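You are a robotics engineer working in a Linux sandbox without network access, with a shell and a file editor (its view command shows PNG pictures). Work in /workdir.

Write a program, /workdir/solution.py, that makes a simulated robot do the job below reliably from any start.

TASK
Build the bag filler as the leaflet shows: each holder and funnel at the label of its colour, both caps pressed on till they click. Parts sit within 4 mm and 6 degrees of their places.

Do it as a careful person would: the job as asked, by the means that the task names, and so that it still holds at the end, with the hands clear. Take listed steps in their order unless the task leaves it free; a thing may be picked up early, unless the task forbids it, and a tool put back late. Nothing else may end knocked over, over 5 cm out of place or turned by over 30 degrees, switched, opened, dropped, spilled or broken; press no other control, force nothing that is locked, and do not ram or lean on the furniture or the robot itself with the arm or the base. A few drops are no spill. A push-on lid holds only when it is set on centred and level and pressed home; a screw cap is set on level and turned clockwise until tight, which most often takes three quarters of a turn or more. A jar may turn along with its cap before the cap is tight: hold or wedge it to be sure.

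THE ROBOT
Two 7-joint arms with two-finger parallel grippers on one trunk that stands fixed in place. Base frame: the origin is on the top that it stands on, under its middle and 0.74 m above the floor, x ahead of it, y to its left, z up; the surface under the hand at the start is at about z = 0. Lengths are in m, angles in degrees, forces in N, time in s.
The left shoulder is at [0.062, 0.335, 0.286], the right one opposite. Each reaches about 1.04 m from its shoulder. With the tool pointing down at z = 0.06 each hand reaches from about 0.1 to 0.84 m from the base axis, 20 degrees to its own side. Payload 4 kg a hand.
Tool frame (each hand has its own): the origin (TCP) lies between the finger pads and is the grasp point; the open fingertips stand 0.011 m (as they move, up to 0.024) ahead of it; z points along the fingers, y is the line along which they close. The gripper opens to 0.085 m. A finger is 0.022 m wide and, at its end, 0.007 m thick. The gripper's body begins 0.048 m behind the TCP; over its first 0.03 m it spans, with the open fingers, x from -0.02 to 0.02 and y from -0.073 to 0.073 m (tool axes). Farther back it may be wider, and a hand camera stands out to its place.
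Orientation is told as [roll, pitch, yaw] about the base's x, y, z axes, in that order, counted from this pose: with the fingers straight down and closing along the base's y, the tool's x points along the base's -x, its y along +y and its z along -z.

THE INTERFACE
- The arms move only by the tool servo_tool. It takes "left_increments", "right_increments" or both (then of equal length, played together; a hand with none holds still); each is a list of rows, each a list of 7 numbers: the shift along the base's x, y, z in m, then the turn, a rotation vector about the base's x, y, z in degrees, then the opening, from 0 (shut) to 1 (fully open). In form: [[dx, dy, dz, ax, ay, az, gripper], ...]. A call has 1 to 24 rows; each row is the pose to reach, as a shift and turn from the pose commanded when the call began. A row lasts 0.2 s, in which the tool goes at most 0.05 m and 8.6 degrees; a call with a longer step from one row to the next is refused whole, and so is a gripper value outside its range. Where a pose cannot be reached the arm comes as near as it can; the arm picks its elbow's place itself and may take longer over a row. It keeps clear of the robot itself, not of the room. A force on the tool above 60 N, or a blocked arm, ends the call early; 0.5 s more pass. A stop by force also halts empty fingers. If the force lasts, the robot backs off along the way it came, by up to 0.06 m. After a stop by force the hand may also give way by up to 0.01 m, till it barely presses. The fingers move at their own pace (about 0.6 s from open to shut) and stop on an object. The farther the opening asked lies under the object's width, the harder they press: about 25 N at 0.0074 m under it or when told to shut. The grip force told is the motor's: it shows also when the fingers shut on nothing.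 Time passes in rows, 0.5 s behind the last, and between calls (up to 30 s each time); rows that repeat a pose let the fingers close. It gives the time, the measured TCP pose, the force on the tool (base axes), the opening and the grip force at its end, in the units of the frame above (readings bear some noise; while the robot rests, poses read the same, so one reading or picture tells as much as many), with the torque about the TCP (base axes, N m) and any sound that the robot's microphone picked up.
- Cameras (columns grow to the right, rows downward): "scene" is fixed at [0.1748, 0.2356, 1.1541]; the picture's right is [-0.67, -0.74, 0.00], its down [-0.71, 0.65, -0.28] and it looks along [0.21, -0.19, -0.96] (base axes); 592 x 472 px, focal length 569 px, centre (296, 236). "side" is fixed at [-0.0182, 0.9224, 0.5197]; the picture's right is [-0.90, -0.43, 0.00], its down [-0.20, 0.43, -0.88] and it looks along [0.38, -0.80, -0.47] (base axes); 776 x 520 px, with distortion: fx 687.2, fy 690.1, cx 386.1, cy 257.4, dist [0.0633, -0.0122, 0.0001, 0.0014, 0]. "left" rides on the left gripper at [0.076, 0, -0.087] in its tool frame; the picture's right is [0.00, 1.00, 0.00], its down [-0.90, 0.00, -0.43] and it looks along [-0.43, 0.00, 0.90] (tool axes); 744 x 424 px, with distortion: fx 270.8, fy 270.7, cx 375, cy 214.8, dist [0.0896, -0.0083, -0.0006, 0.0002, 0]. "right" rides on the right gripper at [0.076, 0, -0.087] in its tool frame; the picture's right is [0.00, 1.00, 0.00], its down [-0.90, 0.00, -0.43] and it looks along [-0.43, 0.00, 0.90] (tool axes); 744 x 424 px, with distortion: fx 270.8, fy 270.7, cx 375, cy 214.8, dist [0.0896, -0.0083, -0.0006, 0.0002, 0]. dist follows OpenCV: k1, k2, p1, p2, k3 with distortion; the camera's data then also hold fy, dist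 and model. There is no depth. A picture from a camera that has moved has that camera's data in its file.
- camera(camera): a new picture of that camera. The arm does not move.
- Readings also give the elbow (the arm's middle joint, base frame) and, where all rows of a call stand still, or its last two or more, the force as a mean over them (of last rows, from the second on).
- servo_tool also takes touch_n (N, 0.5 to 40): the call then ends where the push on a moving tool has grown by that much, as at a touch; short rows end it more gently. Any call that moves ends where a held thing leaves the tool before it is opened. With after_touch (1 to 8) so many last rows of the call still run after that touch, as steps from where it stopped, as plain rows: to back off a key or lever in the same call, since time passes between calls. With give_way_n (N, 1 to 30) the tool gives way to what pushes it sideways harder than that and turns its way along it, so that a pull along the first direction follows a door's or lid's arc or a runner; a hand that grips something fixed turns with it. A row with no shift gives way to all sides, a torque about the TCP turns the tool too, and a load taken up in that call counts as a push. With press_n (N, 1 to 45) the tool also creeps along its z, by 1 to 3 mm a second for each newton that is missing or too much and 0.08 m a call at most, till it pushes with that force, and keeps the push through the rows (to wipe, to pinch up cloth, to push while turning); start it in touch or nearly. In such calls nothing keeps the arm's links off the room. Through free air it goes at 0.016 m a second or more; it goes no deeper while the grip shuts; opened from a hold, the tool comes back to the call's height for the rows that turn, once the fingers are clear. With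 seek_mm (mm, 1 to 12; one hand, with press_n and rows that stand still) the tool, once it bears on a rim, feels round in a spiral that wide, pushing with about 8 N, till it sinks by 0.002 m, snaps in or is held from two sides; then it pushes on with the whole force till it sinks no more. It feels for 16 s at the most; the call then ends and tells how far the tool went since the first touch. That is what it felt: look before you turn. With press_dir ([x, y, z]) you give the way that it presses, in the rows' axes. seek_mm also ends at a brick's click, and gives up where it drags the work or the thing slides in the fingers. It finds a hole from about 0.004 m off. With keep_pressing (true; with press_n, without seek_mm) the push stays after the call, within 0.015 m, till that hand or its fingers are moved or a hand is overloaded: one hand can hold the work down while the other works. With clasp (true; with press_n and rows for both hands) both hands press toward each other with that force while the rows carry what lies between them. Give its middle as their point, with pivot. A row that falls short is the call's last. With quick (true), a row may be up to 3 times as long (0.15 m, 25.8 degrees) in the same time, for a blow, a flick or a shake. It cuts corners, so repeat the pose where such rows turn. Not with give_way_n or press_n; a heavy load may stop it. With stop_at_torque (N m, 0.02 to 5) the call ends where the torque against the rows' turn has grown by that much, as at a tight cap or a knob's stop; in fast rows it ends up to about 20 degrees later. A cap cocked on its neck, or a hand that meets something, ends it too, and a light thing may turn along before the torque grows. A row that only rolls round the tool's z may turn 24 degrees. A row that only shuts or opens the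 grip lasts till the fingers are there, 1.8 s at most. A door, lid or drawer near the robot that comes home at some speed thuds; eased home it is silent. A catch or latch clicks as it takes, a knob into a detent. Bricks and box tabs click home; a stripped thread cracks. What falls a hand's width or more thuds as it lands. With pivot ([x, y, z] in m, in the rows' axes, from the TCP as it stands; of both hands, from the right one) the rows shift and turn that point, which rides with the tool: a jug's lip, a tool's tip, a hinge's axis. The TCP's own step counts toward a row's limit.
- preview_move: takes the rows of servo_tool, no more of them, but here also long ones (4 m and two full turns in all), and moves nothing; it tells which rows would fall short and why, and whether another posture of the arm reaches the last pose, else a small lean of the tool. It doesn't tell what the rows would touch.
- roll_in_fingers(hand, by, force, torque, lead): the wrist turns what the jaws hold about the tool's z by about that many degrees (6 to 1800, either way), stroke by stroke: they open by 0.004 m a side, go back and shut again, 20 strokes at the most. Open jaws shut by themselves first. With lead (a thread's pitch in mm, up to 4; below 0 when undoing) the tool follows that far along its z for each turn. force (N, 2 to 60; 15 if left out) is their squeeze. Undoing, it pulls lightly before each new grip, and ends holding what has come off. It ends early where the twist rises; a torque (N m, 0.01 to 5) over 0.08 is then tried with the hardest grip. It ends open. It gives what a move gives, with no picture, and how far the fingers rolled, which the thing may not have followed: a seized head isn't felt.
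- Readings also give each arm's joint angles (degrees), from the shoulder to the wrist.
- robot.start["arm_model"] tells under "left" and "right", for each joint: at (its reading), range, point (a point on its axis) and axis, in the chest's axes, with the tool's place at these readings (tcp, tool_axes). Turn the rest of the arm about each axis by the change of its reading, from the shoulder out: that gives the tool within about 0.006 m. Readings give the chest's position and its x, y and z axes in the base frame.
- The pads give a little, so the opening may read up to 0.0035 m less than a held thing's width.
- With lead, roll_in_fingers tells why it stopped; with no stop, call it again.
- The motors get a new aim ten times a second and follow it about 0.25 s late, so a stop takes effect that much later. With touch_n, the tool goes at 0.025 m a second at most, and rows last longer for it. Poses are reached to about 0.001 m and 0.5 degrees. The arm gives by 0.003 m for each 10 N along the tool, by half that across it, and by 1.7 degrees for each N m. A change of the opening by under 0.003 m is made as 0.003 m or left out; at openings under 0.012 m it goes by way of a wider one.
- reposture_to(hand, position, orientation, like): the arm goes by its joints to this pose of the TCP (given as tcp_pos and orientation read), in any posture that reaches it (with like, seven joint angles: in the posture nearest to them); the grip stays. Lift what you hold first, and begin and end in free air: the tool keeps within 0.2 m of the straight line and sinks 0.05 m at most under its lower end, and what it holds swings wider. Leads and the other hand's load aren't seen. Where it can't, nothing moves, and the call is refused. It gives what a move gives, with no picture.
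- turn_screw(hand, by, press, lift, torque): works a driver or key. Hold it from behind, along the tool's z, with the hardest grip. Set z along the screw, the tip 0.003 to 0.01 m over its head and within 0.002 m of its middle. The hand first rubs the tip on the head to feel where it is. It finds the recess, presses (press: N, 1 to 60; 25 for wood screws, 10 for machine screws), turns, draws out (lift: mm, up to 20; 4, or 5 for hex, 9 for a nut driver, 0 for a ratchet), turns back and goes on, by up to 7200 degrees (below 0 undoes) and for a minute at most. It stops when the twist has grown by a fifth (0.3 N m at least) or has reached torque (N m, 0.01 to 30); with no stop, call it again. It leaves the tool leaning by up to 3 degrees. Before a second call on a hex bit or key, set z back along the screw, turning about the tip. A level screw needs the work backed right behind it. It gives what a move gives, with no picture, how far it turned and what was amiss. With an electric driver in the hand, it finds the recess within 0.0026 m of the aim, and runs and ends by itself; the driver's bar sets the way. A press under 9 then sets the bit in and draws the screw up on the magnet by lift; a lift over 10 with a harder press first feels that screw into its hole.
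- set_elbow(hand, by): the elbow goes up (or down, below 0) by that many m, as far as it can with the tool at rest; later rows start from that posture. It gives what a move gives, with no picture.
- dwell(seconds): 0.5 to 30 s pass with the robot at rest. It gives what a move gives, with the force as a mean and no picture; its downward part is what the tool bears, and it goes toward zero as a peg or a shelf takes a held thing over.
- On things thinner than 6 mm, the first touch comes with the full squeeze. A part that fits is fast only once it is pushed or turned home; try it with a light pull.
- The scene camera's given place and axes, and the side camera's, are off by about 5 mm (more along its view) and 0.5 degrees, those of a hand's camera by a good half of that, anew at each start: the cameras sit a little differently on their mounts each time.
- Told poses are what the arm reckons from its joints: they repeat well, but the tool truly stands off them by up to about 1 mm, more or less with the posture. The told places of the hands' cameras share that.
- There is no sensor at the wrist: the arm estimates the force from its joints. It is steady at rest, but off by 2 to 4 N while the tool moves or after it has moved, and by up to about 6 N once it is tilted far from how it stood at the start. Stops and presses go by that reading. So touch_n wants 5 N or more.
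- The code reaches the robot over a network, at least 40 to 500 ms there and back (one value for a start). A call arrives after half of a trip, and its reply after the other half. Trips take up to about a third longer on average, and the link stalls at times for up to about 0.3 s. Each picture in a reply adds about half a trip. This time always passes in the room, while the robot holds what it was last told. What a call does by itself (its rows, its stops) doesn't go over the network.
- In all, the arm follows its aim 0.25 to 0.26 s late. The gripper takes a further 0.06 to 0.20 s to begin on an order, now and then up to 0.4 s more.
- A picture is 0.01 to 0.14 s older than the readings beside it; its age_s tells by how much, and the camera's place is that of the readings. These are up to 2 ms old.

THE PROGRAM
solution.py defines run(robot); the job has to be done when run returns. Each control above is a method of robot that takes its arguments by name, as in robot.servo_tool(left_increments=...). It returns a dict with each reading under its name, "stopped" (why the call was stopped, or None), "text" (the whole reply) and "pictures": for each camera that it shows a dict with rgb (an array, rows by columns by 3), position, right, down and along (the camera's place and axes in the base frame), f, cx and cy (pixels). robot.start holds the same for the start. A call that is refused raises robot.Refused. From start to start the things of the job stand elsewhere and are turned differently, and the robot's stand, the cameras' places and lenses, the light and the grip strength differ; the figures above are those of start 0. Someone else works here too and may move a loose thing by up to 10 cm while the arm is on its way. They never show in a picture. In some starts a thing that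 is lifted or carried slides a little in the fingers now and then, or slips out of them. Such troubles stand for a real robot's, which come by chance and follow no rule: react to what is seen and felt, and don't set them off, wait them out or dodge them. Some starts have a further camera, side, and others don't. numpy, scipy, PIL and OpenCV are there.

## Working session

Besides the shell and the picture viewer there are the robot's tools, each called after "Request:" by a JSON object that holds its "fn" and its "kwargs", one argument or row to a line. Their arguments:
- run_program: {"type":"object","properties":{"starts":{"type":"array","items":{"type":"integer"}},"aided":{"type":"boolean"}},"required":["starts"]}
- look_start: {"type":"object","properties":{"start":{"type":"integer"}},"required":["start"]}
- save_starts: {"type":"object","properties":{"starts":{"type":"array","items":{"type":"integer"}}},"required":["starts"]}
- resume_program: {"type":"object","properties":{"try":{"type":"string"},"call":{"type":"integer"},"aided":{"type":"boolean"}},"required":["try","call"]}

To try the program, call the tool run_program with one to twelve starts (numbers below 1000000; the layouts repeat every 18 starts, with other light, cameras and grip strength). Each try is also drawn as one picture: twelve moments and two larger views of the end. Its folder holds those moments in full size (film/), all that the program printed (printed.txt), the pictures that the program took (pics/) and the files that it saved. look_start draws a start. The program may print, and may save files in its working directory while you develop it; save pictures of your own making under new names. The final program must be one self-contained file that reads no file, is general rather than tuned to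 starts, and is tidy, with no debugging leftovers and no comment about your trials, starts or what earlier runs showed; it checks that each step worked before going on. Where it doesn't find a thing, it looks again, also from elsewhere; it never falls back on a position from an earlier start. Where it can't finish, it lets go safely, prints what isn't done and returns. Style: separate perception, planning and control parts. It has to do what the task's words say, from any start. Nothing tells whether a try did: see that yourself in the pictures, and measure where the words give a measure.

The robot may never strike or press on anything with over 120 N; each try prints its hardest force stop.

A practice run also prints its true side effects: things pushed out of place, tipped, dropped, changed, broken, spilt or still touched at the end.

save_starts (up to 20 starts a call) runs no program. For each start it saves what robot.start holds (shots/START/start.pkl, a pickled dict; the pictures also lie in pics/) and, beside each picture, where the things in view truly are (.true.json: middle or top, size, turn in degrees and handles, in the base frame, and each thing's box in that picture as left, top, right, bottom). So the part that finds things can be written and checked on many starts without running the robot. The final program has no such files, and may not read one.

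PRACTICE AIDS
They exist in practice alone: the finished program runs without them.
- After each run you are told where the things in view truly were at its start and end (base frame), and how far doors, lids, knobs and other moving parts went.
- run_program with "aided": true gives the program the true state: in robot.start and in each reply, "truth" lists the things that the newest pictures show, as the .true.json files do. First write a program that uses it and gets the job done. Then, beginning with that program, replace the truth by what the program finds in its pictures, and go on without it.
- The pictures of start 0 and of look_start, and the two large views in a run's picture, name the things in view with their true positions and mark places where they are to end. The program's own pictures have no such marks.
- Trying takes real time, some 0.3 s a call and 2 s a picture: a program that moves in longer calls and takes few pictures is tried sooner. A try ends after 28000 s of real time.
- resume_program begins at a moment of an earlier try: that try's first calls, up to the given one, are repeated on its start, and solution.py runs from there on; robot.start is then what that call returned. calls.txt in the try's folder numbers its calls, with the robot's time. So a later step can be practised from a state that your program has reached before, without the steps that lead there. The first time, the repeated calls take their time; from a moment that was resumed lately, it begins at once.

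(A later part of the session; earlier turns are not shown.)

```bash
cd /workdir && for f in lib pl ba mock explib3 exp_survey seelog ortho mont ov; do echo "#### $f"; cat tools/$f.py; done; cat view/ov.txt | head -120
```

```text
#### lib
import glob,sys,pickle,numpy as np
def load(*extra):
    src=''.join(open(f).read() for f in sorted(glob.glob('/workdir/src/*.py'))+list(extra))
    open('/tmp/built.py','w').write(src)
    import importlib.util
    sp=importlib.util.spec_from_file_location('built','/tmp/built.py');m=importlib.util.module_from_spec(sp);sys.modules['built']=m;sp.loader.exec_module(m);return m
#### pl
"""perception test helpers"""
import sys;sys.path.insert(0,'/workdir/tools')
from lib import *
import cv2,time,glob
from mont import mont
M=load()
KN={'filler base':'BASE','funnel deck':'DECK','locking cap':'CAP','upright':'UPRIGHT','stopper':'STOPPER','funnel board':'FUNNEL_BOARD','filler frame board':'FRAME_BOARD','filler leaflet':'LEAFLET'}
def kind_of(t): return getattr(M,KN.get(t['name']) or t['name'].split()[-1].upper())
def views_of(path):
    L=pickle.load(open(path,'rb'));mounts={h:np.eye(4) for h in M.HANDS};V=[]
    for e in L:
        if e['hand'] not in mounts: continue
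        v=M.View(e['pic'],mounts[e['hand']],e['w'][e['hand']]);v.tag=e['tag'];v.hand=e['hand'];v.truth=e['truth'];V.append(v)
    return V,mounts
def all_truth(V):
    a={}
    for v in V:
        for t in v.truth or []: a[t['name'],tuple(t['centre'])]=t
    return list(a.values())
def tthing(t):
    k=kind_of(t);c=t['name'].split()[0]
    return M.Thing(k,M.shift(*t['centre'][:2],t['foot_top_z'][0])@M.turn(M.Z,t['yaw'])@k.shape.resting(k.tips[0]),c if c in M.COLOURS else '')
def draw(v,things,scale=4,pad=12,others=(),gamma=0.7,full=False):
    S=[M.Sighting(v,t,[o for o in list(things)+list(others) if o is not t]) for t in things];S=[s for s in S if len(s)]
    if not S and not full: return None
    if full: lo=np.zeros(2,int);hi=np.array([744,424])
    else: px=np.vstack([s.in_picture()[0] for s in S]);lo=np.maximum(px.min(0)-pad,0).astype(int);hi=(px.max(0)+pad).astype(int)
    im=v.rgb[lo[1]:hi[1],lo[0]:hi[0],::-1]
    if scale>20: scale=min(8,scale/max(im.shape[:2]))
    im=cv2.resize(im,None,fx=scale,fy=scale,interpolation=cv2.INTER_CUBIC);im=(255*(im/255)**gamma).astype('uint8')
    for s in S:
        for p,a,r in zip(s.in_picture()[0],s.agreement(),s.rim):
            q=(p-lo+0.5)*scale-0.5;cv2.circle(im,(int(round(q[0])),int(round(q[1]))),1 if r and scale>1.5 else 0,(255,0,255) if a<0.4 else (255,255,0),-1)
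    return im
#### ba
"""bundle adjustment with shape parameters"""
import sys;sys.path.insert(0,'/workdir/tools')
from lib import *
import cv2
from mont import mont
M=load()
def views_of(path,mounts=None):
    L=pickle.load(open(path,'rb'));mounts=mounts or {h:np.eye(4) for h in M.HANDS}
    V=[]
    for e in L:
        if e['hand'] not in mounts: continue
        v=M.View(e['pic'],mounts[e['hand']],e['w'][e['hand']] if isinstance(e['w'],dict) else e['w']);v.tag=e['tag'];v.hand=e['hand'];v.truth=e['truth'];V.append(v)
    return V,mounts
def draw(v,things,scale=4,pad=12,others=(),gamma=0.7):
    S=[M.Sighting(v,t,[o for o in list(things)+list(others) if o is not t]) for t in things];S=[s for s in S if len(s)]
    if not S: return None
    px=np.vstack([s.in_picture()[0] for s in S]);lo=np.maximum(px.min(0)-pad,0).astype(int);hi=(px.max(0)+pad).astype(int)
    im=v.rgb[lo[1]:hi[1],lo[0]:hi[0],::-1]
    if scale>20: scale=max(1,min(8,int(scale/max(im.shape[:2]))))
    im=cv2.resize(im,None,fx=scale,fy=scale,interpolation=cv2.INTER_CUBIC);im=(255*(im/255)**gamma).astype('uint8')
    for s in S:
        for p,a,r in zip(s.in_picture()[0],s.agreement(),s.rim):
            q=(p-lo+0.5)*scale-0.5;cv2.circle(im,(int(round(q[0])),int(round(q[1]))),1 if r else 0,(255,0,255) if a<0.4 else (255,255,0),-1)
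    return im
def bundle(views,things,mounts,names,params,free,reaches=(6,4,3,2,2,2,2),viewerr=True,log=True):
    hs=list(mounts);nt=len(things);nv=len(views)
    N=6*nt+12+6*nv+len(free);oT=0;oM=6*nt;oV=oM+12;oP=oV+6*nv
    verr=np.zeros((nv,6));told=[v.told.copy() for v in views];p0=[t.pose.copy() for t in things]
    for reach in reaches:
        S=M.make_shapes(**params)
        for t,n in zip(things,names): t.shape=S[n]
        Sd={k:M.make_shapes(**{**params,k:params[k]+0.01}) for k in free}
        H=np.zeros((N,N));b=np.zeros(N);res=[]
        for j,v in enumerate(views):
            for i,t in enumerate(things):
                s=M.Sighting(v,t,[o for o in things if o is not t])
                if len(s)<10: continue
                m,w,g,P=s.equations(reach);J=np.zeros((len(m),N))
                J[:,6*i:6*i+6]=np.hstack([g,np.cross(P-t.pose[:3,3],g)])
                C=-np.hstack([g,np.cross(P-v.eye,g)]);J[:,oV+6*j:oV+6*j+6]=C
                R=v.pose[:3,:3];k=oM+6*hs.index(v.hand);J[:,k:k+6]=np.hstack([C[:,:3]@R,C[:,3:]@R])
                from scipy.spatial import cKDTree
                for k,f in enumerate(free):
                    S2=Sd[f][names[i]]
                    if len(S2.points)==len(t.shape.points) and np.array_equal(S2.points,t.shape.points): continue
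                    _,ix=cKDTree(np.hstack([S2.points,S2.tangents*0.01])).query(np.hstack([s.points,s.tangents*0.01]))
                    d=(S2.points[ix]-s.points);d-=s.tangents*(d*s.tangents).sum(1,keepdims=True);d[np.linalg.norm(d,axis=1)>3e-5]=0
                    J[:,oP+k]=((d@t.pose[:3,:3].T)*g).sum(1)/0.01
                w=w*2;H+=J.T@(J*w[:,None]);b+=J.T@(w*m);res.append(np.c_[m,w])
        pri=np.zeros(N);cur=np.zeros(N)
        for i,t in enumerate(things):
            pri[6*i:6*i+6]=1/np.array([0.01,0.01,0.00005,0.0002,0.0002,0.1])**2;cur[6*i:6*i+6]=M.step_between(p0[i],t.pose)
        for k,h in enumerate(hs): pri[oM+6*k:oM+6*k+6]=1/np.array([0.003]*3+[0.006]*3)**2;cur[oM+6*k:oM+6*k+6]=M.step_between(np.eye(4),mounts[h])
        pri[oV:oP]=np.tile(1/np.array([0.0004]*3+[0.001]*3)**2,nv)*(1 if viewerr else 1e6);cur[oV:oP]=verr.ravel();pri[oP:]=0.5
        x=np.linalg.solve(H+np.diag(pri),b-pri*cur)
        for i,t in enumerate(things): t.pose=M.nudged(t.pose,x[6*i:6*i+6])
        for k,h in enumerate(hs): mounts[h][:]=mounts[h]@M.nudged(np.eye(4),x[oM+6*k:oM+6*k+6])
        verr+=x[oV:oP].reshape(-1,6)
        for v,T,e in zip(views,told,verr): v.told=M.nudged(T,e)
        for k,f in enumerate(free): params[f]+=x[oP+k]
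        res=np.vstack(res)
    if log:
        print('rms',np.sqrt(np.average(res[:,0]**2,weights=res[:,1])).round(3),'n',len(res),'meanw',res[:,1].mean().round(2)/2)
        for h in hs: print(h,(M.step_between(np.eye(4),mounts[h])*([1000]*3+[57.3]*3)).round(2))
        print('view err rms',(np.sqrt((verr**2).mean(0))*([1000]*3+[57.3]*3)).round(2))
        print({k:round(float(params[k]),2) for k in free})
def tthing(S,t):
    n={'filler base':'base','funnel deck':'deck','locking cap':'cap'}.get(t['name'],t['name'].split()[-1])
    if n not in S: return None,None
    T=M.shift(*t['centre'][:2],t['foot_top_z'][0])@M.turn(M.Z,t['yaw'])
    if n=='upright': T=T
    return n,M.Thing(S[n],T)
#### mock
import pickle,numpy as np,sys
from scipy.spatial.transform import Rotation
from ov import truth
class Mock:
    class Refused(Exception): pass
    def __init__(s,n,M):
        s.M=M;s.start=pickle.load(open(f'/workdir/shots/{n}/start.pkl','rb'));s.start['truth']=truth(n);s.o=dict(s.start);s.k={h:M['Kinematics'](h) for h in ('left','right')}
    def set(s,h,q):
        T=s.k[h].tool(q);s.o=dict(s.o);s.o[h+'_joint angles']=[float(v) for v in q];s.o[h+'_tcp_pos']=T[:3,3].round(4).tolist();s.o[h+'_orientation']=Rotation.from_matrix((T@s.M['TOOL_DOWN'])[:3,:3]).as_euler('xyz',degrees=True).round(2).tolist();return s.o
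    def reposture_to(s,hand,position,orientation,like): return s.set(hand,np.array(like))
    def servo_tool(s,**kw):
        for h in s.k:
            if h+'_increments' in kw:
                q=np.array(s.o[h+'_joint angles']);T0=s.k[h].tool(q)
                for r in np.array(kw[h+'_increments']):
                    q,ok=s.k[h].follow(q,s.M['nudged'](T0,np.r_[r[:3],np.radians(r[3:6])]),steps=2);q=q[0]
                    if not ok[0]: print('MOCK: out of range',q.round())
                s.set(h,q)
        return s.o
    def camera(s,camera): print('MOCK snap',camera);return {'pictures':{camera:None}}
if __name__=='__main__':
    import runpy,os
    M=runpy.run_path('solution.py');m=Mock(int(sys.argv[1]),M);os.chdir('/tmp');M['run'](m)
#### explib3
import pickle,time
def tpose(t): return shift(*t['centre'])@turn(Z,t['yaw'])
def room(back,side):
    return [box((-1,1),(-1,1.5),(-0.1,0)),box((back-0.372,1),(-1,1.5),(0.657,0.69)),box((back-0.01,1),(-1,1.5),(0,1)),box((-1,1),(-1,side+0.01),(0,1)),
       box((-0.11,0.075),(-0.055,0.055),(0,0.135)),Solid(shift(-0.085,0,0.44)@turn(Y,-12.4),(0.03,0.03,0.33),0.03)]
def truth_solids(things,back,side):
    s=room(back,side)+[Solid(shift(back-0.11,side+0.76,0.133)@turn(Y,36)@shift(0.05),(0.055,0.25,0.165))]
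    for t in things:
        if 'leaflet' in t['name']: pass
        elif t['tilt']>30: s.append(cylinder(0.05,(0,0.06),*t['centre'][:2]))
        else: s.append(Solid(tpose(t),tuple(np.array(t['size'])/2)))
    return s
def blind_solids(back,side):
    return room(back,side)+[box((0.05,0.7),(-0.6,0.9),(0,0.15)),Solid(shift(back-0.11,0.12,0.133)@turn(Y,36)@shift(0.05),(0.055,0.38,0.165))]
def view_pose(target,dist,az,lean,beta=10):
    R=turn(Z,az)@turn(Y,-lean)@TOOL_DOWN;C=R@CAMERA_MOUNT
    ray=C[:3,2]*np.cos(np.radians(beta))-C[:3,1]*np.sin(np.radians(beta))
    return shift(*(np.array(target)-dist*ray-C[:3,3]))@R
PARK={'left':np.array([-60.,-12,0,124,0,68,0]),'right':np.array([-15.,-12,0,124,0,68,0])}
class LogLink(Link):
    def call(s,c,**a):
        t=s.readings['time'];o=super().call(c,**a)
        h=a.get('hand') or ('left' if 'left_increments' in a else 'right')
        LOG.append(' '.join(map(str,(' ',c[:5],h,len(a.get(h+'_increments',[])),round(o['time']-t,1),o[h+'_tcp_pos'],np.round(o[h+'_joint angles']).astype(int),'F',o[h+'_force'],o[h+'_grip_width'],(o['stopped'] or '')[:90],{k:v for k,v in o.items() if k not in s.robot.start and 'allow' not in k and 'mean' not in k and 'stopped' not in k} or ''))))
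        if o['stopped'] and 'changed by as much' not in o['stopped']: print(LOG[-1])
        return o
LOG=[]
class Rig:
    def __init__(s,robot):
        s.r=robot;s.link=LogLink(robot);s.h={h:Hand(s.link,h) for h in HANDS};s.things=list(robot.start['truth']);s.log=[];s.load={h:np.zeros((0,4)) for h in HANDS};s.blind=True
        V=[View(robot.start['pictures'][h],np.eye(4),0.085) for h in HANDS];s.back=find_wall(V,X,(0.56,0.9)) or 0.62;s.side=-(find_wall(V,-Y,(0.42,0.95)) or 0.49)
    def space(s,h):
        o=s.h[HANDS[h=='left']];os=o.arm.solids(o.posture)
        return Space(s.h[h].arm,(blind_solids(s.back,s.side) if s.blind else truth_solids(s.things,s.back,s.side))+os,np.vstack([gripper_spheres(s.h[h].opening),s.load[h]]))
    def travel(s,h,T,onward=()):
        sp=s.space(h)
        if np.ndim(T)==2 and sphere_gaps(sp.solids,[T],sp.riders)[0]<0.012: return False
        return s.h[h].travel(sp,T,onward)
    def snap(s,h,tag):
        o=s.r.camera(camera=h);s.log.append(dict(tag=tag,hand=h,pic=o['pictures'][h],truth=o.get('truth'),tools={k:s.h[k].pose for k in HANDS},w={k:s.h[k].opening for k in HANDS},q={k:s.h[k].posture for k in HANDS}))
        for t in o.get('truth') or []:
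            same=[u for u in s.things if u['name']==t['name']];n={'stopper':3,'upright':2,'locking cap':2}.get(t['name'],1)
            d=[np.linalg.norm(np.subtract(u['centre'],t['centre'])) for u in same]
            if same and (min(d)<0.005 or len(same)>=n): s.things.remove(same[int(np.argmin(d))])
            s.things.append(t)
    def save(s): pickle.dump(s.log,open('log.pkl','wb'));open('moves.txt','w').write('\n'.join(LOG))
    def find(s,name,i=0): return [t for t in s.things if t['name']==name][i]
#### exp_survey
ST={'right':[(0.42,-0.34,180),(0.42,-0.14,180),(0.42,0.06,180),(0.28,0.02,180),(0.28,-0.16,180),(0.28,-0.36,180),(0.33,-0.36,90),(0.33,-0.2,90),(0.33,-0.04,90)],
    'left':[(0.42,0.2,180),(0.42,0.45,180),(0.42,0.68,180),(0.28,0.7,180),(0.28,0.48,180),(0.28,0.24,180),(0.33,0.22,270),(0.33,0.4,270),(0.33,0.58,270)]}
def run(robot):
    g=Rig(robot)
    def look(h,target,az,tag,dists=(0.24,0.28),leans=(0,15,30,-10)):
        for d,da,lean in sorted(itertools.product(dists,(0,20,-20,40,-40),leans),key=lambda c:c[0]*300+abs(c[1])+abs(c[2]-leans[0])):
            if g.travel(h,view_pose(target,d,az+da,lean)): g.snap(h,tag);return True
        print('no view',h,tag,az)
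    for h in ('right','left','right'):
        if not g.travel(h,PARK[h]): print('no park',h)
    for h in ('right','left'):
        for x,y,yaw in ST[h]:
            if g.travel(h,shift(x,y,0.21)@turn(Z,yaw)@TOOL_DOWN): g.snap(h,'survey')
            else: print('no',h,x,y,yaw)
        if not g.travel(h,PARK[h]): print('no park',h)
    g.blind=False
    for h in ('left','right'):
        b=g.find('filler base')
        for az in ((90,180,270) if h=='right' else (270,180,90)): look(h,b['centre'],az,'base')
        for t in list(g.things):
            if (t['centre'][1]>b['centre'][1]+0.1)==(h=='left') and t['tilt']>20 and 'leaflet' not in t['name']:
                for az in (120,240): look(h,t['centre'],az,'odd '+t['name'],(0.17,0.2,0.25),(20,0,35))
        if not g.travel(h,PARK[h]): print('no park',h)
    g.save()
#### seelog
import pickle,sys,cv2,numpy as np
from mont import mont
L=pickle.load(open(sys.argv[1],'rb'));idx=[int(i) for i in sys.argv[4:]] or range(len(L))
ims=[]
for i in idx:
    e=L[i];im=e['pic']['rgb'][...,::-1].copy();cv2.putText(im,f"{i} {e['tag']}",(3,16),0,0.6,(0,255,255),2);ims.append(im)
cv2.imwrite('view/a.png',mont(ims,int(sys.argv[2]),int(sys.argv[3]) or None))
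#### ortho
import pickle,sys,cv2,numpy as np
from mont import mont
def proj(p,P):
    d=P-np.array(p['position']);z=d@np.array(p['along']);x=d@np.array(p['right'])/z;y=d@np.array(p['down'])/z
    r2=x*x+y*y;k1,k2,p1,p2,k3=p.get('dist',[0]*5);f=1+k1*r2+k2*r2*r2
    return (x*f+2*p1*x*y+p2*(r2+2*x*x))*p['f']+p['cx'],(y*f+p1*(r2+2*y*y)+2*p2*x*y)*p.get('fy',p['f'])+p['cy']
def ortho(p,c,yaw,z,span,res):
    xs=np.arange(-span[0],span[0],res);ys=-np.arange(-span[1],span[1],res);x,y=np.meshgrid(xs,ys);a=np.radians(yaw)
    P=np.stack([c[0]+x*np.cos(a)-y*np.sin(a),c[1]+x*np.sin(a)+y*np.cos(a),x*0+z],-1)
    u,v=proj(p,P);im=cv2.remap(p['rgb'][...,::-1].copy(),u.astype('f'),v.astype('f'),cv2.INTER_CUBIC)
    for mm in range(-int(span[1]*100)*10,int(span[1]*1000),10):
        r=int(round((-mm/1000+span[1])/res));cv2.line(im,(0,r),(10,r),(0,255,255),1);cv2.putText(im,str(mm),(12,r+4),0,0.4,(0,255,255),1)
    for mm in range(-int(span[0]*100)*10,int(span[0]*1000),10):
        c=int(round((mm/1000+span[0])/res));cv2.line(im,(c,0),(c,10),(0,255,255),1);cv2.putText(im,str(mm),(c-12,22),0,0.35,(0,255,255),1)
    return im
if __name__=='__main__':
    L=pickle.load(open('runs/004_start0/log.pkl','rb'))
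    for i,e in enumerate(L): print(i,e['tag'],e['hand'],np.round(e['pic']['position'],3),np.round(e['pic']['along'],2))
    cv2.imwrite('view/a.png',np.vstack([ortho(L[i]['pic'],(0.311,0.022),-154,0.026,(0.18,0.065),0.0002) for i in map(int,sys.argv[1:])]))
#### mont
import sys,cv2,numpy as np
def mont(ims,cols,w=None):
    if w: ims=[cv2.resize(i,(w,int(i.shape[0]*w/i.shape[1])),interpolation=cv2.INTER_AREA if w<i.shape[1] else cv2.INTER_CUBIC) for i in ims]
    H=max(i.shape[0] for i in ims);W=max(i.shape[1] for i in ims)
    rows=(len(ims)+cols-1)//cols
    o=np.zeros((rows*H,cols*W,3),np.uint8)
    for k,i in enumerate(ims):
        o[k//cols*H:k//cols*H+i.shape[0],k%cols*W:k%cols*W+i.shape[1]]=i
    return o
if __name__=='__main__':
    out,cols,w=sys.argv[1],int(sys.argv[2]),int(sys.argv[3])
    ims=[]
    for f in sys.argv[4:]:
        i=cv2.imread(f); cv2.putText(i,f[-34:],(3,14),0,0.5,(0,255,255),1); ims.append(i)
    cv2.imwrite(out,mont(ims,cols,w or None))
#### ov
import pickle,json,glob,numpy as np,cv2
def truth(s):
    best=None
    al={}
    for f in glob.glob(f'shots/{s}/pics/*.true.json'):
        for t in json.load(open(f))['things']:
            al[(t['name'],tuple(t['centre']))]=t
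    return list(al.values())
if __name__=='__main__':
  for s in range(18):
    d=pickle.load(open(f'shots/{s}/start.pkl','rb'))
    print('== start',s,list(d['pictures']),d['left_tcp_pos'],d['right_tcp_pos'],d['left_orientation'],d['right_orientation'],d['chest position'], {c:(p['rgb'].shape,p['f']) for c,p in d['pictures'].items()})
    for t in sorted(truth(s),key=lambda t:t['name']):
        print('  ',t['name'],t['centre'],t['size'],t['yaw'],t['tilt'],t['foot_top_z'])
== start 0 ['scene', 'right', 'left', 'side'] [0.3747, 0.0412, 0.2712] [0.2889, -0.2412, 0.3431] [-0.1, -0.1, 0.1] [0.1, 0.0, 0.0] [-0.0001, -0.0, 0.2859] {'scene': ((472, 592, 3), 569.4), 'right': ((424, 744, 3), 270.8), 'left': ((424, 744, 3), 270.8), 'side': ((520, 776, 3), 687.2)}
   filler base [0.311, 0.022, 0.013] [0.33, 0.11, 0.026] -154.0 0 [0.0, 0.026]
   filler leaflet [0.62, 0.05, 0.133] [0.42, 0.193, 0.265] -90.0 0 [0.0, 0.265]
   funnel deck [0.369, 0.339, 0.021] [0.308, 0.058, 0.01] 3.0 0 [0.016, 0.026]
   green bag holder [0.177, -0.281, 0.032] [0.052, 0.036, 0.052] -143.0 12 [0.0, 0.064]
   green funnel [0.46, -0.147, 0.05] [0.059, 0.059, 0.084] -177.0 0 [0.008, 0.092]
   locking cap [0.181, 0.417, 0.01] [0.023, 0.023, 0.019] -152.0 0 [0.0, 0.019]
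   locking cap [0.325, 0.446, 0.018] [0.023, 0.023, 0.019] 8.0 0 [0.008, 0.027]
   red bag holder [0.178, -0.361, 0.032] [0.052, 0.036, 0.052] 162.0 13 [0.0, 0.064]
   red funnel [0.445, -0.28, 0.05] [0.059, 0.059, 0.084] -90.0 0 [0.008, 0.092]
   stopper [0.371, -0.22, 0.047] [0.031, 0.031, 0.078] 149.0 0 [0.008, 0.086]
   stopper [0.377, -0.401, 0.047] [0.031, 0.031, 0.078] 105.0 0 [0.008, 0.086]
   stopper [0.292, -0.382, 0.047] [0.031, 0.031, 0.078] 25.0 0 [0.008, 0.086]
   upright [0.429, 0.523, 0.078] [0.012, 0.058, 0.14] -87.0 0 [0.008, 0.148]
   upright [0.433, 0.448, 0.078] [0.012, 0.058, 0.14] -87.0 0 [0.008, 0.148]
   yellow bag holder [0.268, -0.153, 0.034] [0.052, 0.036, 0.052] 94.0 0 [0.008, 0.06]
   yellow funnel [0.474, -0.411, 0.05] [0.059, 0.059, 0.084] -32.0 0 [0.008, 0.092]
== start 1 ['scene', 'right', 'left', 'side'] [0.4302, 0.1628, 0.2528] [0.4879, -0.2395, 0.2256] [0.0, 0.0, 0.0] [0.1, 0.0, 0.1] [-0.0, 0.0001, 0.2856] {'scene': ((472, 592, 3), 548.0), 'right': ((424, 744, 3), 270.8), 'left': ((424, 744, 3), 270.8), 'side': ((520, 776, 3), 636.4)}
   filler base [0.284, 0.156, 0.013] [0.33, 0.11, 0.026] 34.0 0 [0.0, 0.026]
   filler leaflet [0.621, 0.153, 0.133] [0.42, 0.193, 0.265] -91.0 0 [0.0, 0.265]
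   funnel deck [0.336, 0.394, 0.021] [0.308, 0.058, 0.01] 7.0 0 [0.016, 0.026]
   green bag holder [0.218, -0.157, 0.034] [0.052, 0.036, 0.052] -47.0 0 [0.008, 0.06]
   green funnel [0.439, -0.044, 0.05] [0.059, 0.059, 0.084] 126.0 0 [0.008, 0.092]
   locking cap [0.224, 0.598, 0.018] [0.023, 0.023, 0.019] -47.0 0 [0.008, 0.027]
   locking cap [0.191, 0.516, 0.018] [0.023, 0.023, 0.019] 112.0 0 [0.008, 0.027]
   red bag holder [0.193, -0.261, 0.034] [0.052, 0.036, 0.052] -113.0 0 [0.008, 0.06]
   red funnel [0.432, -0.172, 0.05] [0.059, 0.059, 0.084] -90.0 0 [0.008, 0.092]
   stopper [0.415, -0.237, 0.047] [0.031, 0.031, 0.078] -36.0 0 [0.008, 0.086]
   stopper [0.491, -0.322, 0.039] [0.031, 0.031, 0.078] -127.0 0 [0.0, 0.078]
   stopper [0.497, -0.122, 0.047] [0.031, 0.031, 0.078] -148.0 0 [0.008, 0.086]
   upright [0.385, 0.581, 0.078] [0.012, 0.058, 0.14] -83.0 0 [0.008, 0.148]
   upright [0.393, 0.506, 0.078] [0.012, 0.058, 0.14] -83.0 0 [0.008, 0.148]
   yellow bag holder [0.264, -0.046, 0.034] [0.052, 0.036, 0.052] 25.0 0 [0.008, 0.06]
   yellow funnel [0.321, -0.305, 0.05] [0.059, 0.059, 0.084] 42.0 0 [0.008, 0.092]
== start 2 ['scene', 'right', 'left', 'side'] [0.3553, 0.1231, 0.2244] [0.5481, -0.2649, 0.2243] [0.0, 0.0, 0.1] [0.0, 0.0, 0.0] [0.0001, 0.0, 0.2856] {'scene': ((472, 592, 3), 526.2), 'right': ((424, 744, 3), 270.8), 'left': ((424, 744, 3), 270.8), 'side': ((520, 776, 3), 569.8)}
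   filler base [0.309, 0.108, 0.013] [0.33, 0.11, 0.026] -95.0 0 [0.0, 0.026]
   filler leaflet [0.57, 0.1, 0.133] [0.42, 0.193, 0.265] -90.0 0 [0.0, 0.265]
   funnel deck [0.3, 0.345, 0.021] [0.308, 0.058, 0.01] 0.0 0 [0.016, 0.026]
   green bag holder [0.172, -0.247, 0.034] [0.052, 0.036, 0.052] -161.0 0 [0.008, 0.06]
   green funnel [0.395, -0.142, 0.05] [0.059, 0.059, 0.084] -90.0 0 [0.008, 0.092]
   locking cap [0.189, 0.576, 0.013] [0.023, 0.023, 0.019] 84.0 25 [0.0, 0.027]
   locking cap [0.32, 0.491, 0.018] [0.023, 0.023, 0.019] 97.0 0 [0.008, 0.027]
   red bag holder [0.227, -0.323, 0.034] [0.052, 0.036, 0.052] 171.0 0 [0.008, 0.06]
   red funnel [0.395, -0.23, 0.05] [0.059, 0.059, 0.084] -90.0 0 [0.008, 0.092]
   stopper [0.231, -0.108, 0.047] [0.031, 0.031, 0.078] -157.0 0 [0.008, 0.086]
   stopper [0.529, -0.209, 0.013] [0.031, 0.031, 0.078] 126.0 97 [-0.009, 0.035]
   stopper [0.308, -0.305, 0.047] [0.031, 0.031, 0.078] 157.0 0 [0.008, 0.086]
   upright [0.37, 0.525, 0.078] [0.012, 0.058, 0.14] -90.0 0 [0.008, 0.148]
   upright [0.37, 0.45, 0.078] [0.012, 0.058, 0.14] -90.0 0 [0.008, 0.148]
   yellow bag holder [0.153, -0.125, 0.034] [0.052, 0.036, 0.052] -45.0 0 [0.008, 0.06]
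   yellow funnel [0.42, -0.347, 0.05] [0.059, 0.059, 0.084] 96.0 0 [0.008, 0.092]
== start 3 ['scene', 'right', 'left', 'side'] [0.5351, 0.0981, 0.2254] [0.2753, -0.2562, 0.3283] [0.0, -0.1, 0.2] [0.1, 0.1, 0.1] [0.0001, 0.0001, 0.2858] {'scene': ((472, 592, 3), 601.8), 'right': ((424, 744, 3), 270.8), 'left': ((424, 744, 3), 270.8), 'side': ((520, 776, 3), 546.9)}
   filler base [0.288, 0.03, 0.013] [0.33, 0.11, 0.026] -172.0 0 [0.0, 0.026]
   filler leaflet [0.612, 0.086, 0.133] [0.42, 0.193, 0.265] -89.0 0 [0.0, 0.265]
   funnel deck [0.324, 0.292, 0.021] [0.308, 0.058, 0.01] 5.0 0 [0.016, 0.026]
   green bag holder [0.231, -0.24, 0.034] [0.052, 0.036, 0.052] 76.0 0 [0.008, 0.06]
   green funnel [0.368, -0.153, 0.05] [0.059, 0.059, 0.084] 108.0 0 [0.008, 0.092]
   locking cap [0.208, 0.491, 0.018] [0.023, 0.023, 0.019] -160.0 0 [0.008, 0.027]
   locking cap [0.19, 0.406, 0.018] [0.023, 0.023, 0.019] -13.0 0 [0.008, 0.027]
   red bag holder [0.191, -0.335, 0.034] [0.052, 0.036, 0.052] 23.0 0 [0.008, 0.06]
   red funnel [0.486, -0.236, 0.05] [0.059, 0.059, 0.084] -126.0 0 [0.008, 0.092]
   stopper [0.272, -0.152, 0.047] [0.031, 0.031, 0.078] -3.0 0 [0.008, 0.086]
   stopper [0.405, -0.319, 0.047] [0.031, 0.031, 0.078] -114.0 0 [0.008, 0.086]
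   stopper [0.218, -0.464, 0.013] [0.031, 0.031, 0.078] 37.0 97 [-0.009, 0.035]
   upright [0.377, 0.477, 0.078] [0.012, 0.058, 0.14] -85.0 0 [0.008, 0.148]
   upright [0.384, 0.403, 0.078] [0.012, 0.058, 0.14] -85.0 0 [0.008, 0.148]
   yellow bag holder [0.212, -0.167, 0.034] [0.052, 0.036, 0.052] -86.0 0 [0.008, 0.06]
   yellow funnel [0.48, -0.34, 0.05] [0.059, 0.059, 0.084] -12.0 0 [0.008, 0.092]
== start 4 ['scene', 'right', 'left', 'side'] [0.3162, 0.7305, 0.274] [0.373, -0.0473, 0.2988] [0.1, 0.0, 0.1] [0.0, -0.1, 0.1] [-0.0001, 0.0001, 0.2858] {'scene': ((472, 592, 3), 648.4), 'right': ((424, 744, 3), 270.8), 'left': ((424, 744, 3), 270.8), 'side': ((520, 776, 3), 687.2)}
   filler base [0.297, 0.222, 0.013] [0.33, 0.11, 0.026] 34.0 0 [0.0, 0.026]
   funnel board [0.35, -0.13, 0.012] [0.27, 0.32, 0.024] -90.0 0 [0.0, 0.024]
   funnel deck [0.333, 0.494, 0.021] [0.308, 0.058, 0.01] -1.0 0 [0.016, 0.026]
   green bag holder [0.288, -0.148, 0.034] [0.052, 0.036, 0.052] 54.0 0 [0.008, 0.06]
   green funnel [0.417, -0.045, 0.05] [0.059, 0.059, 0.084] -113.0 0 [0.008, 0.092]
   locking cap [0.316, 0.621, 0.018] [0.023, 0.023, 0.019] -173.0 0 [0.008, 0.027]
   locking cap [0.328, 0.563, 0.018] [0.023, 0.023, 0.019] -136.0 0 [0.008, 0.027]
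   red bag holder [0.251, -0.277, 0.032] [0.052, 0.036, 0.052] 17.0 15 [0.0, 0.063]
   red funnel [0.445, -0.13, 0.05] [0.059, 0.059, 0.084] -90.0 0 [0.008, 0.092]
   stopper [0.377, -0.198, 0.047] [0.031, 0.031, 0.078] 37.0 0 [0.008, 0.086]
   stopper [0.114, -0.136, 0.013] [0.031, 0.031, 0.078] 97.0 97 [-0.013, 0.039]
   stopper [0.526, -0.095, 0.039] [0.031, 0.031, 0.078] -8.0 0 [0.0, 0.078]
   upright [0.406, 0.673, 0.078] [0.012, 0.058, 0.14] -91.0 0 [0.008, 0.148]
   upright [0.405, 0.598, 0.078] [0.012, 0.058, 0.14] -91.0 0 [0.008, 0.148]
   yellow bag holder [0.215, -0.058, 0.034] [0.052, 0.036, 0.052] 163.0 0 [0.008, 0.06]
   yellow funnel [0.455, -0.26, 0.05] [0.059, 0.059, 0.084] 4.0 0 [0.008, 0.092]
== start 5 ['scene', 'right', 'left', 'side'] [0.4492, 0.0982, 0.2242] [0.4618, -0.2867, 0.2771] [0.0, 0.0, 0.1] [0.1, 0.0, 0.0] [-0.0001, 0.0, 0.2858] {'scene': ((472, 592, 3), 530.2), 'right': ((424, 744, 3), 270.8), 'left': ((424, 744, 3), 270.8), 'side': ((520, 776, 3), 687.2)}
   filler base [0.351, 0.056, 0.013] [0.33, 0.11, 0.026] -90.0 0 [0.0, 0.026]
   filler leaflet [0.62, 0.05, 0.133] [0.42, 0.193, 0.265] -90.0 0 [0.0, 0.265]
   funnel deck [0.381, 0.341, 0.021] [0.308, 0.058, 0.01] 2.0 0 [0.016, 0.026]
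   green bag holder [0.226, -0.286, 0.034] [0.052, 0.036, 0.052] -135.0 0 [0.008, 0.06]
   green funnel [0.47, -0.17, 0.05] [0.059, 0.059, 0.084] 162.0 0 [0.008, 0.092]
   locking cap [0.374, 0.472, 0.018] [0.023, 0.023, 0.019] 98.0 0 [0.008, 0.027]
   locking cap [0.33, 0.44, 0.018] [0.023, 0.023, 0.019] -88.0 0 [0.008, 0.027]
   red bag holder [0.295, -0.458, 0.018] [0.052, 0.036, 0.052] 178.0 90 [0.0, 0.036]
   red funnel [0.445, -0.28, 0.05] [0.059, 0.059, 0.084] -90.0 0 [0.008, 0.092]
   stopper [0.365, -0.275, 0.047] [0.031, 0.031, 0.078] -74.0 0 [0.008, 0.086]
   stopper [0.31, -0.26, 0.047] [0.031, 0.031, 0.078] 2.0 0 [0.008, 0.086]
   stopper [0.299, -0.362, 0.047] [0.031, 0.031, 0.078] 149.0 0 [0.008, 0.086]
   upright [0.446, 0.523, 0.078] [0.012, 0.058, 0.14] -88.0 0 [0.008, 0.148]
   upright [0.448, 0.448, 0.078] [0.012, 0.058, 0.14] -88.0 0 [0.008, 0.148]
   yellow bag holder [0.306, -0.16, 0.034] [0.052, 0.036, 0.052] -40.0 0 [0.008, 0.06]
   yellow funnel [0.454, -0.455, 0.023] [0.059, 0.059, 0.084] 13.0 77 [-0.027, 0.072]
== start 6 ['scene', 'right', 'left', 'side'] [0.5274, 0.2585, 0.2911] [0.3527, -0.1311, 0.3012] [0.1, 0.0, 0.1] [0.0, 0.0, 0.0] [-0.0002, -0.0001, 0.2859] {'scene': ((472, 592, 3), 550.5), 'right': ((424, 744, 3), 270.8), 'left': ((424, 744, 3), 270.8), 'side': ((520, 776, 3), 687.2)}
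   filler base [0.29, 0.108, 0.013] [0.33, 0.11, 0.026] -89.0 0 [0.0, 0.026]
   filler leaflet [0.62, 0.1, 0.133] [0.42, 0.193, 0.265] -90.0 0 [0.0, 0.265]
   funnel deck [0.34, 0.387, 0.021] [0.308, 0.058, 0.01] 5.0 0 [0.016, 0.026]
   green bag holder [0.177, -0.258, 0.032] [0.052, 0.036, 0.052] -129.0 12 [0.0, 0.064]
   green funnel [0.451, -0.099, 0.05] [0.059, 0.059, 0.084] 0.0 0 [0.008, 0.092]
   locking cap [0.32, 0.546, 0.018] [0.023, 0.023, 0.019] 41.0 0 [0.008, 0.027]
   locking cap [0.373, 0.457, 0.018] [0.023, 0.023, 0.019] -95.0 0 [0.008, 0.027]
   red bag holder [0.174, -0.362, 0.031] [0.052, 0.036, 0.052] 14.0 13 [0.0, 0.062]
   red funnel [0.468, -0.242, 0.05] [0.059, 0.059, 0.084] -172.0 0 [0.008, 0.092]
   stopper [0.301, -0.159, 0.047] [0.031, 0.031, 0.078] 156.0 0 [0.008, 0.086]
   stopper [0.322, -0.288, 0.047] [0.031, 0.031, 0.078] -75.0 0 [0.008, 0.086]
   stopper [0.384, -0.153, 0.047] [0.031, 0.031, 0.078] 179.0 0 [0.008, 0.086]
   upright [0.393, 0.573, 0.078] [0.012, 0.058, 0.14] -85.0 0 [0.008, 0.148]
   upright [0.4, 0.498, 0.078] [0.012, 0.058, 0.14] -85.0 0 [0.008, 0.148]
   yellow bag holder [0.233, -0.128, 0.034] [0.052, 0.036, 0.052] -147.0 0 [0.008, 0.06]
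   yellow funnel [0.31, -0.356, 0.05] [0.059, 0.059, 0.084] -80.0 0 [0.008, 0.092]
== start 7 ['scene', 'right', 'left', 'side'] [0.335, 0.1711, 0.2605] [0.3502, -0.1384, 0.2244] [0.0, 0.0, 0.0] [0.0, 0.0, 0.0] [0.0, 0.0, 0.2859] {'scene': ((472, 592, 3), 510.7), 'right': ((424, 744, 3), 270.8), 'left': ((424, 744, 3), 270.8), 'side': ((520, 776, 3), 687.2)}
```

```bash
cd /workdir && rm -f view/a.png && PYTHONPATH=$PYTHONPATH:tools python3 tools/seelog.py runs/009_start10/log.pkl 4 480 0 1 2 3 4 5 6 7 8 9 10 11 12 13 14 15 16 17 18 19 && ls runs
```

```text
002_start0
003_start10
004_start0
005_start0
006_start0
007_start0
008_start0
009_start0
009_start10
009_start12
009_start2
009_start5
009_start7
```

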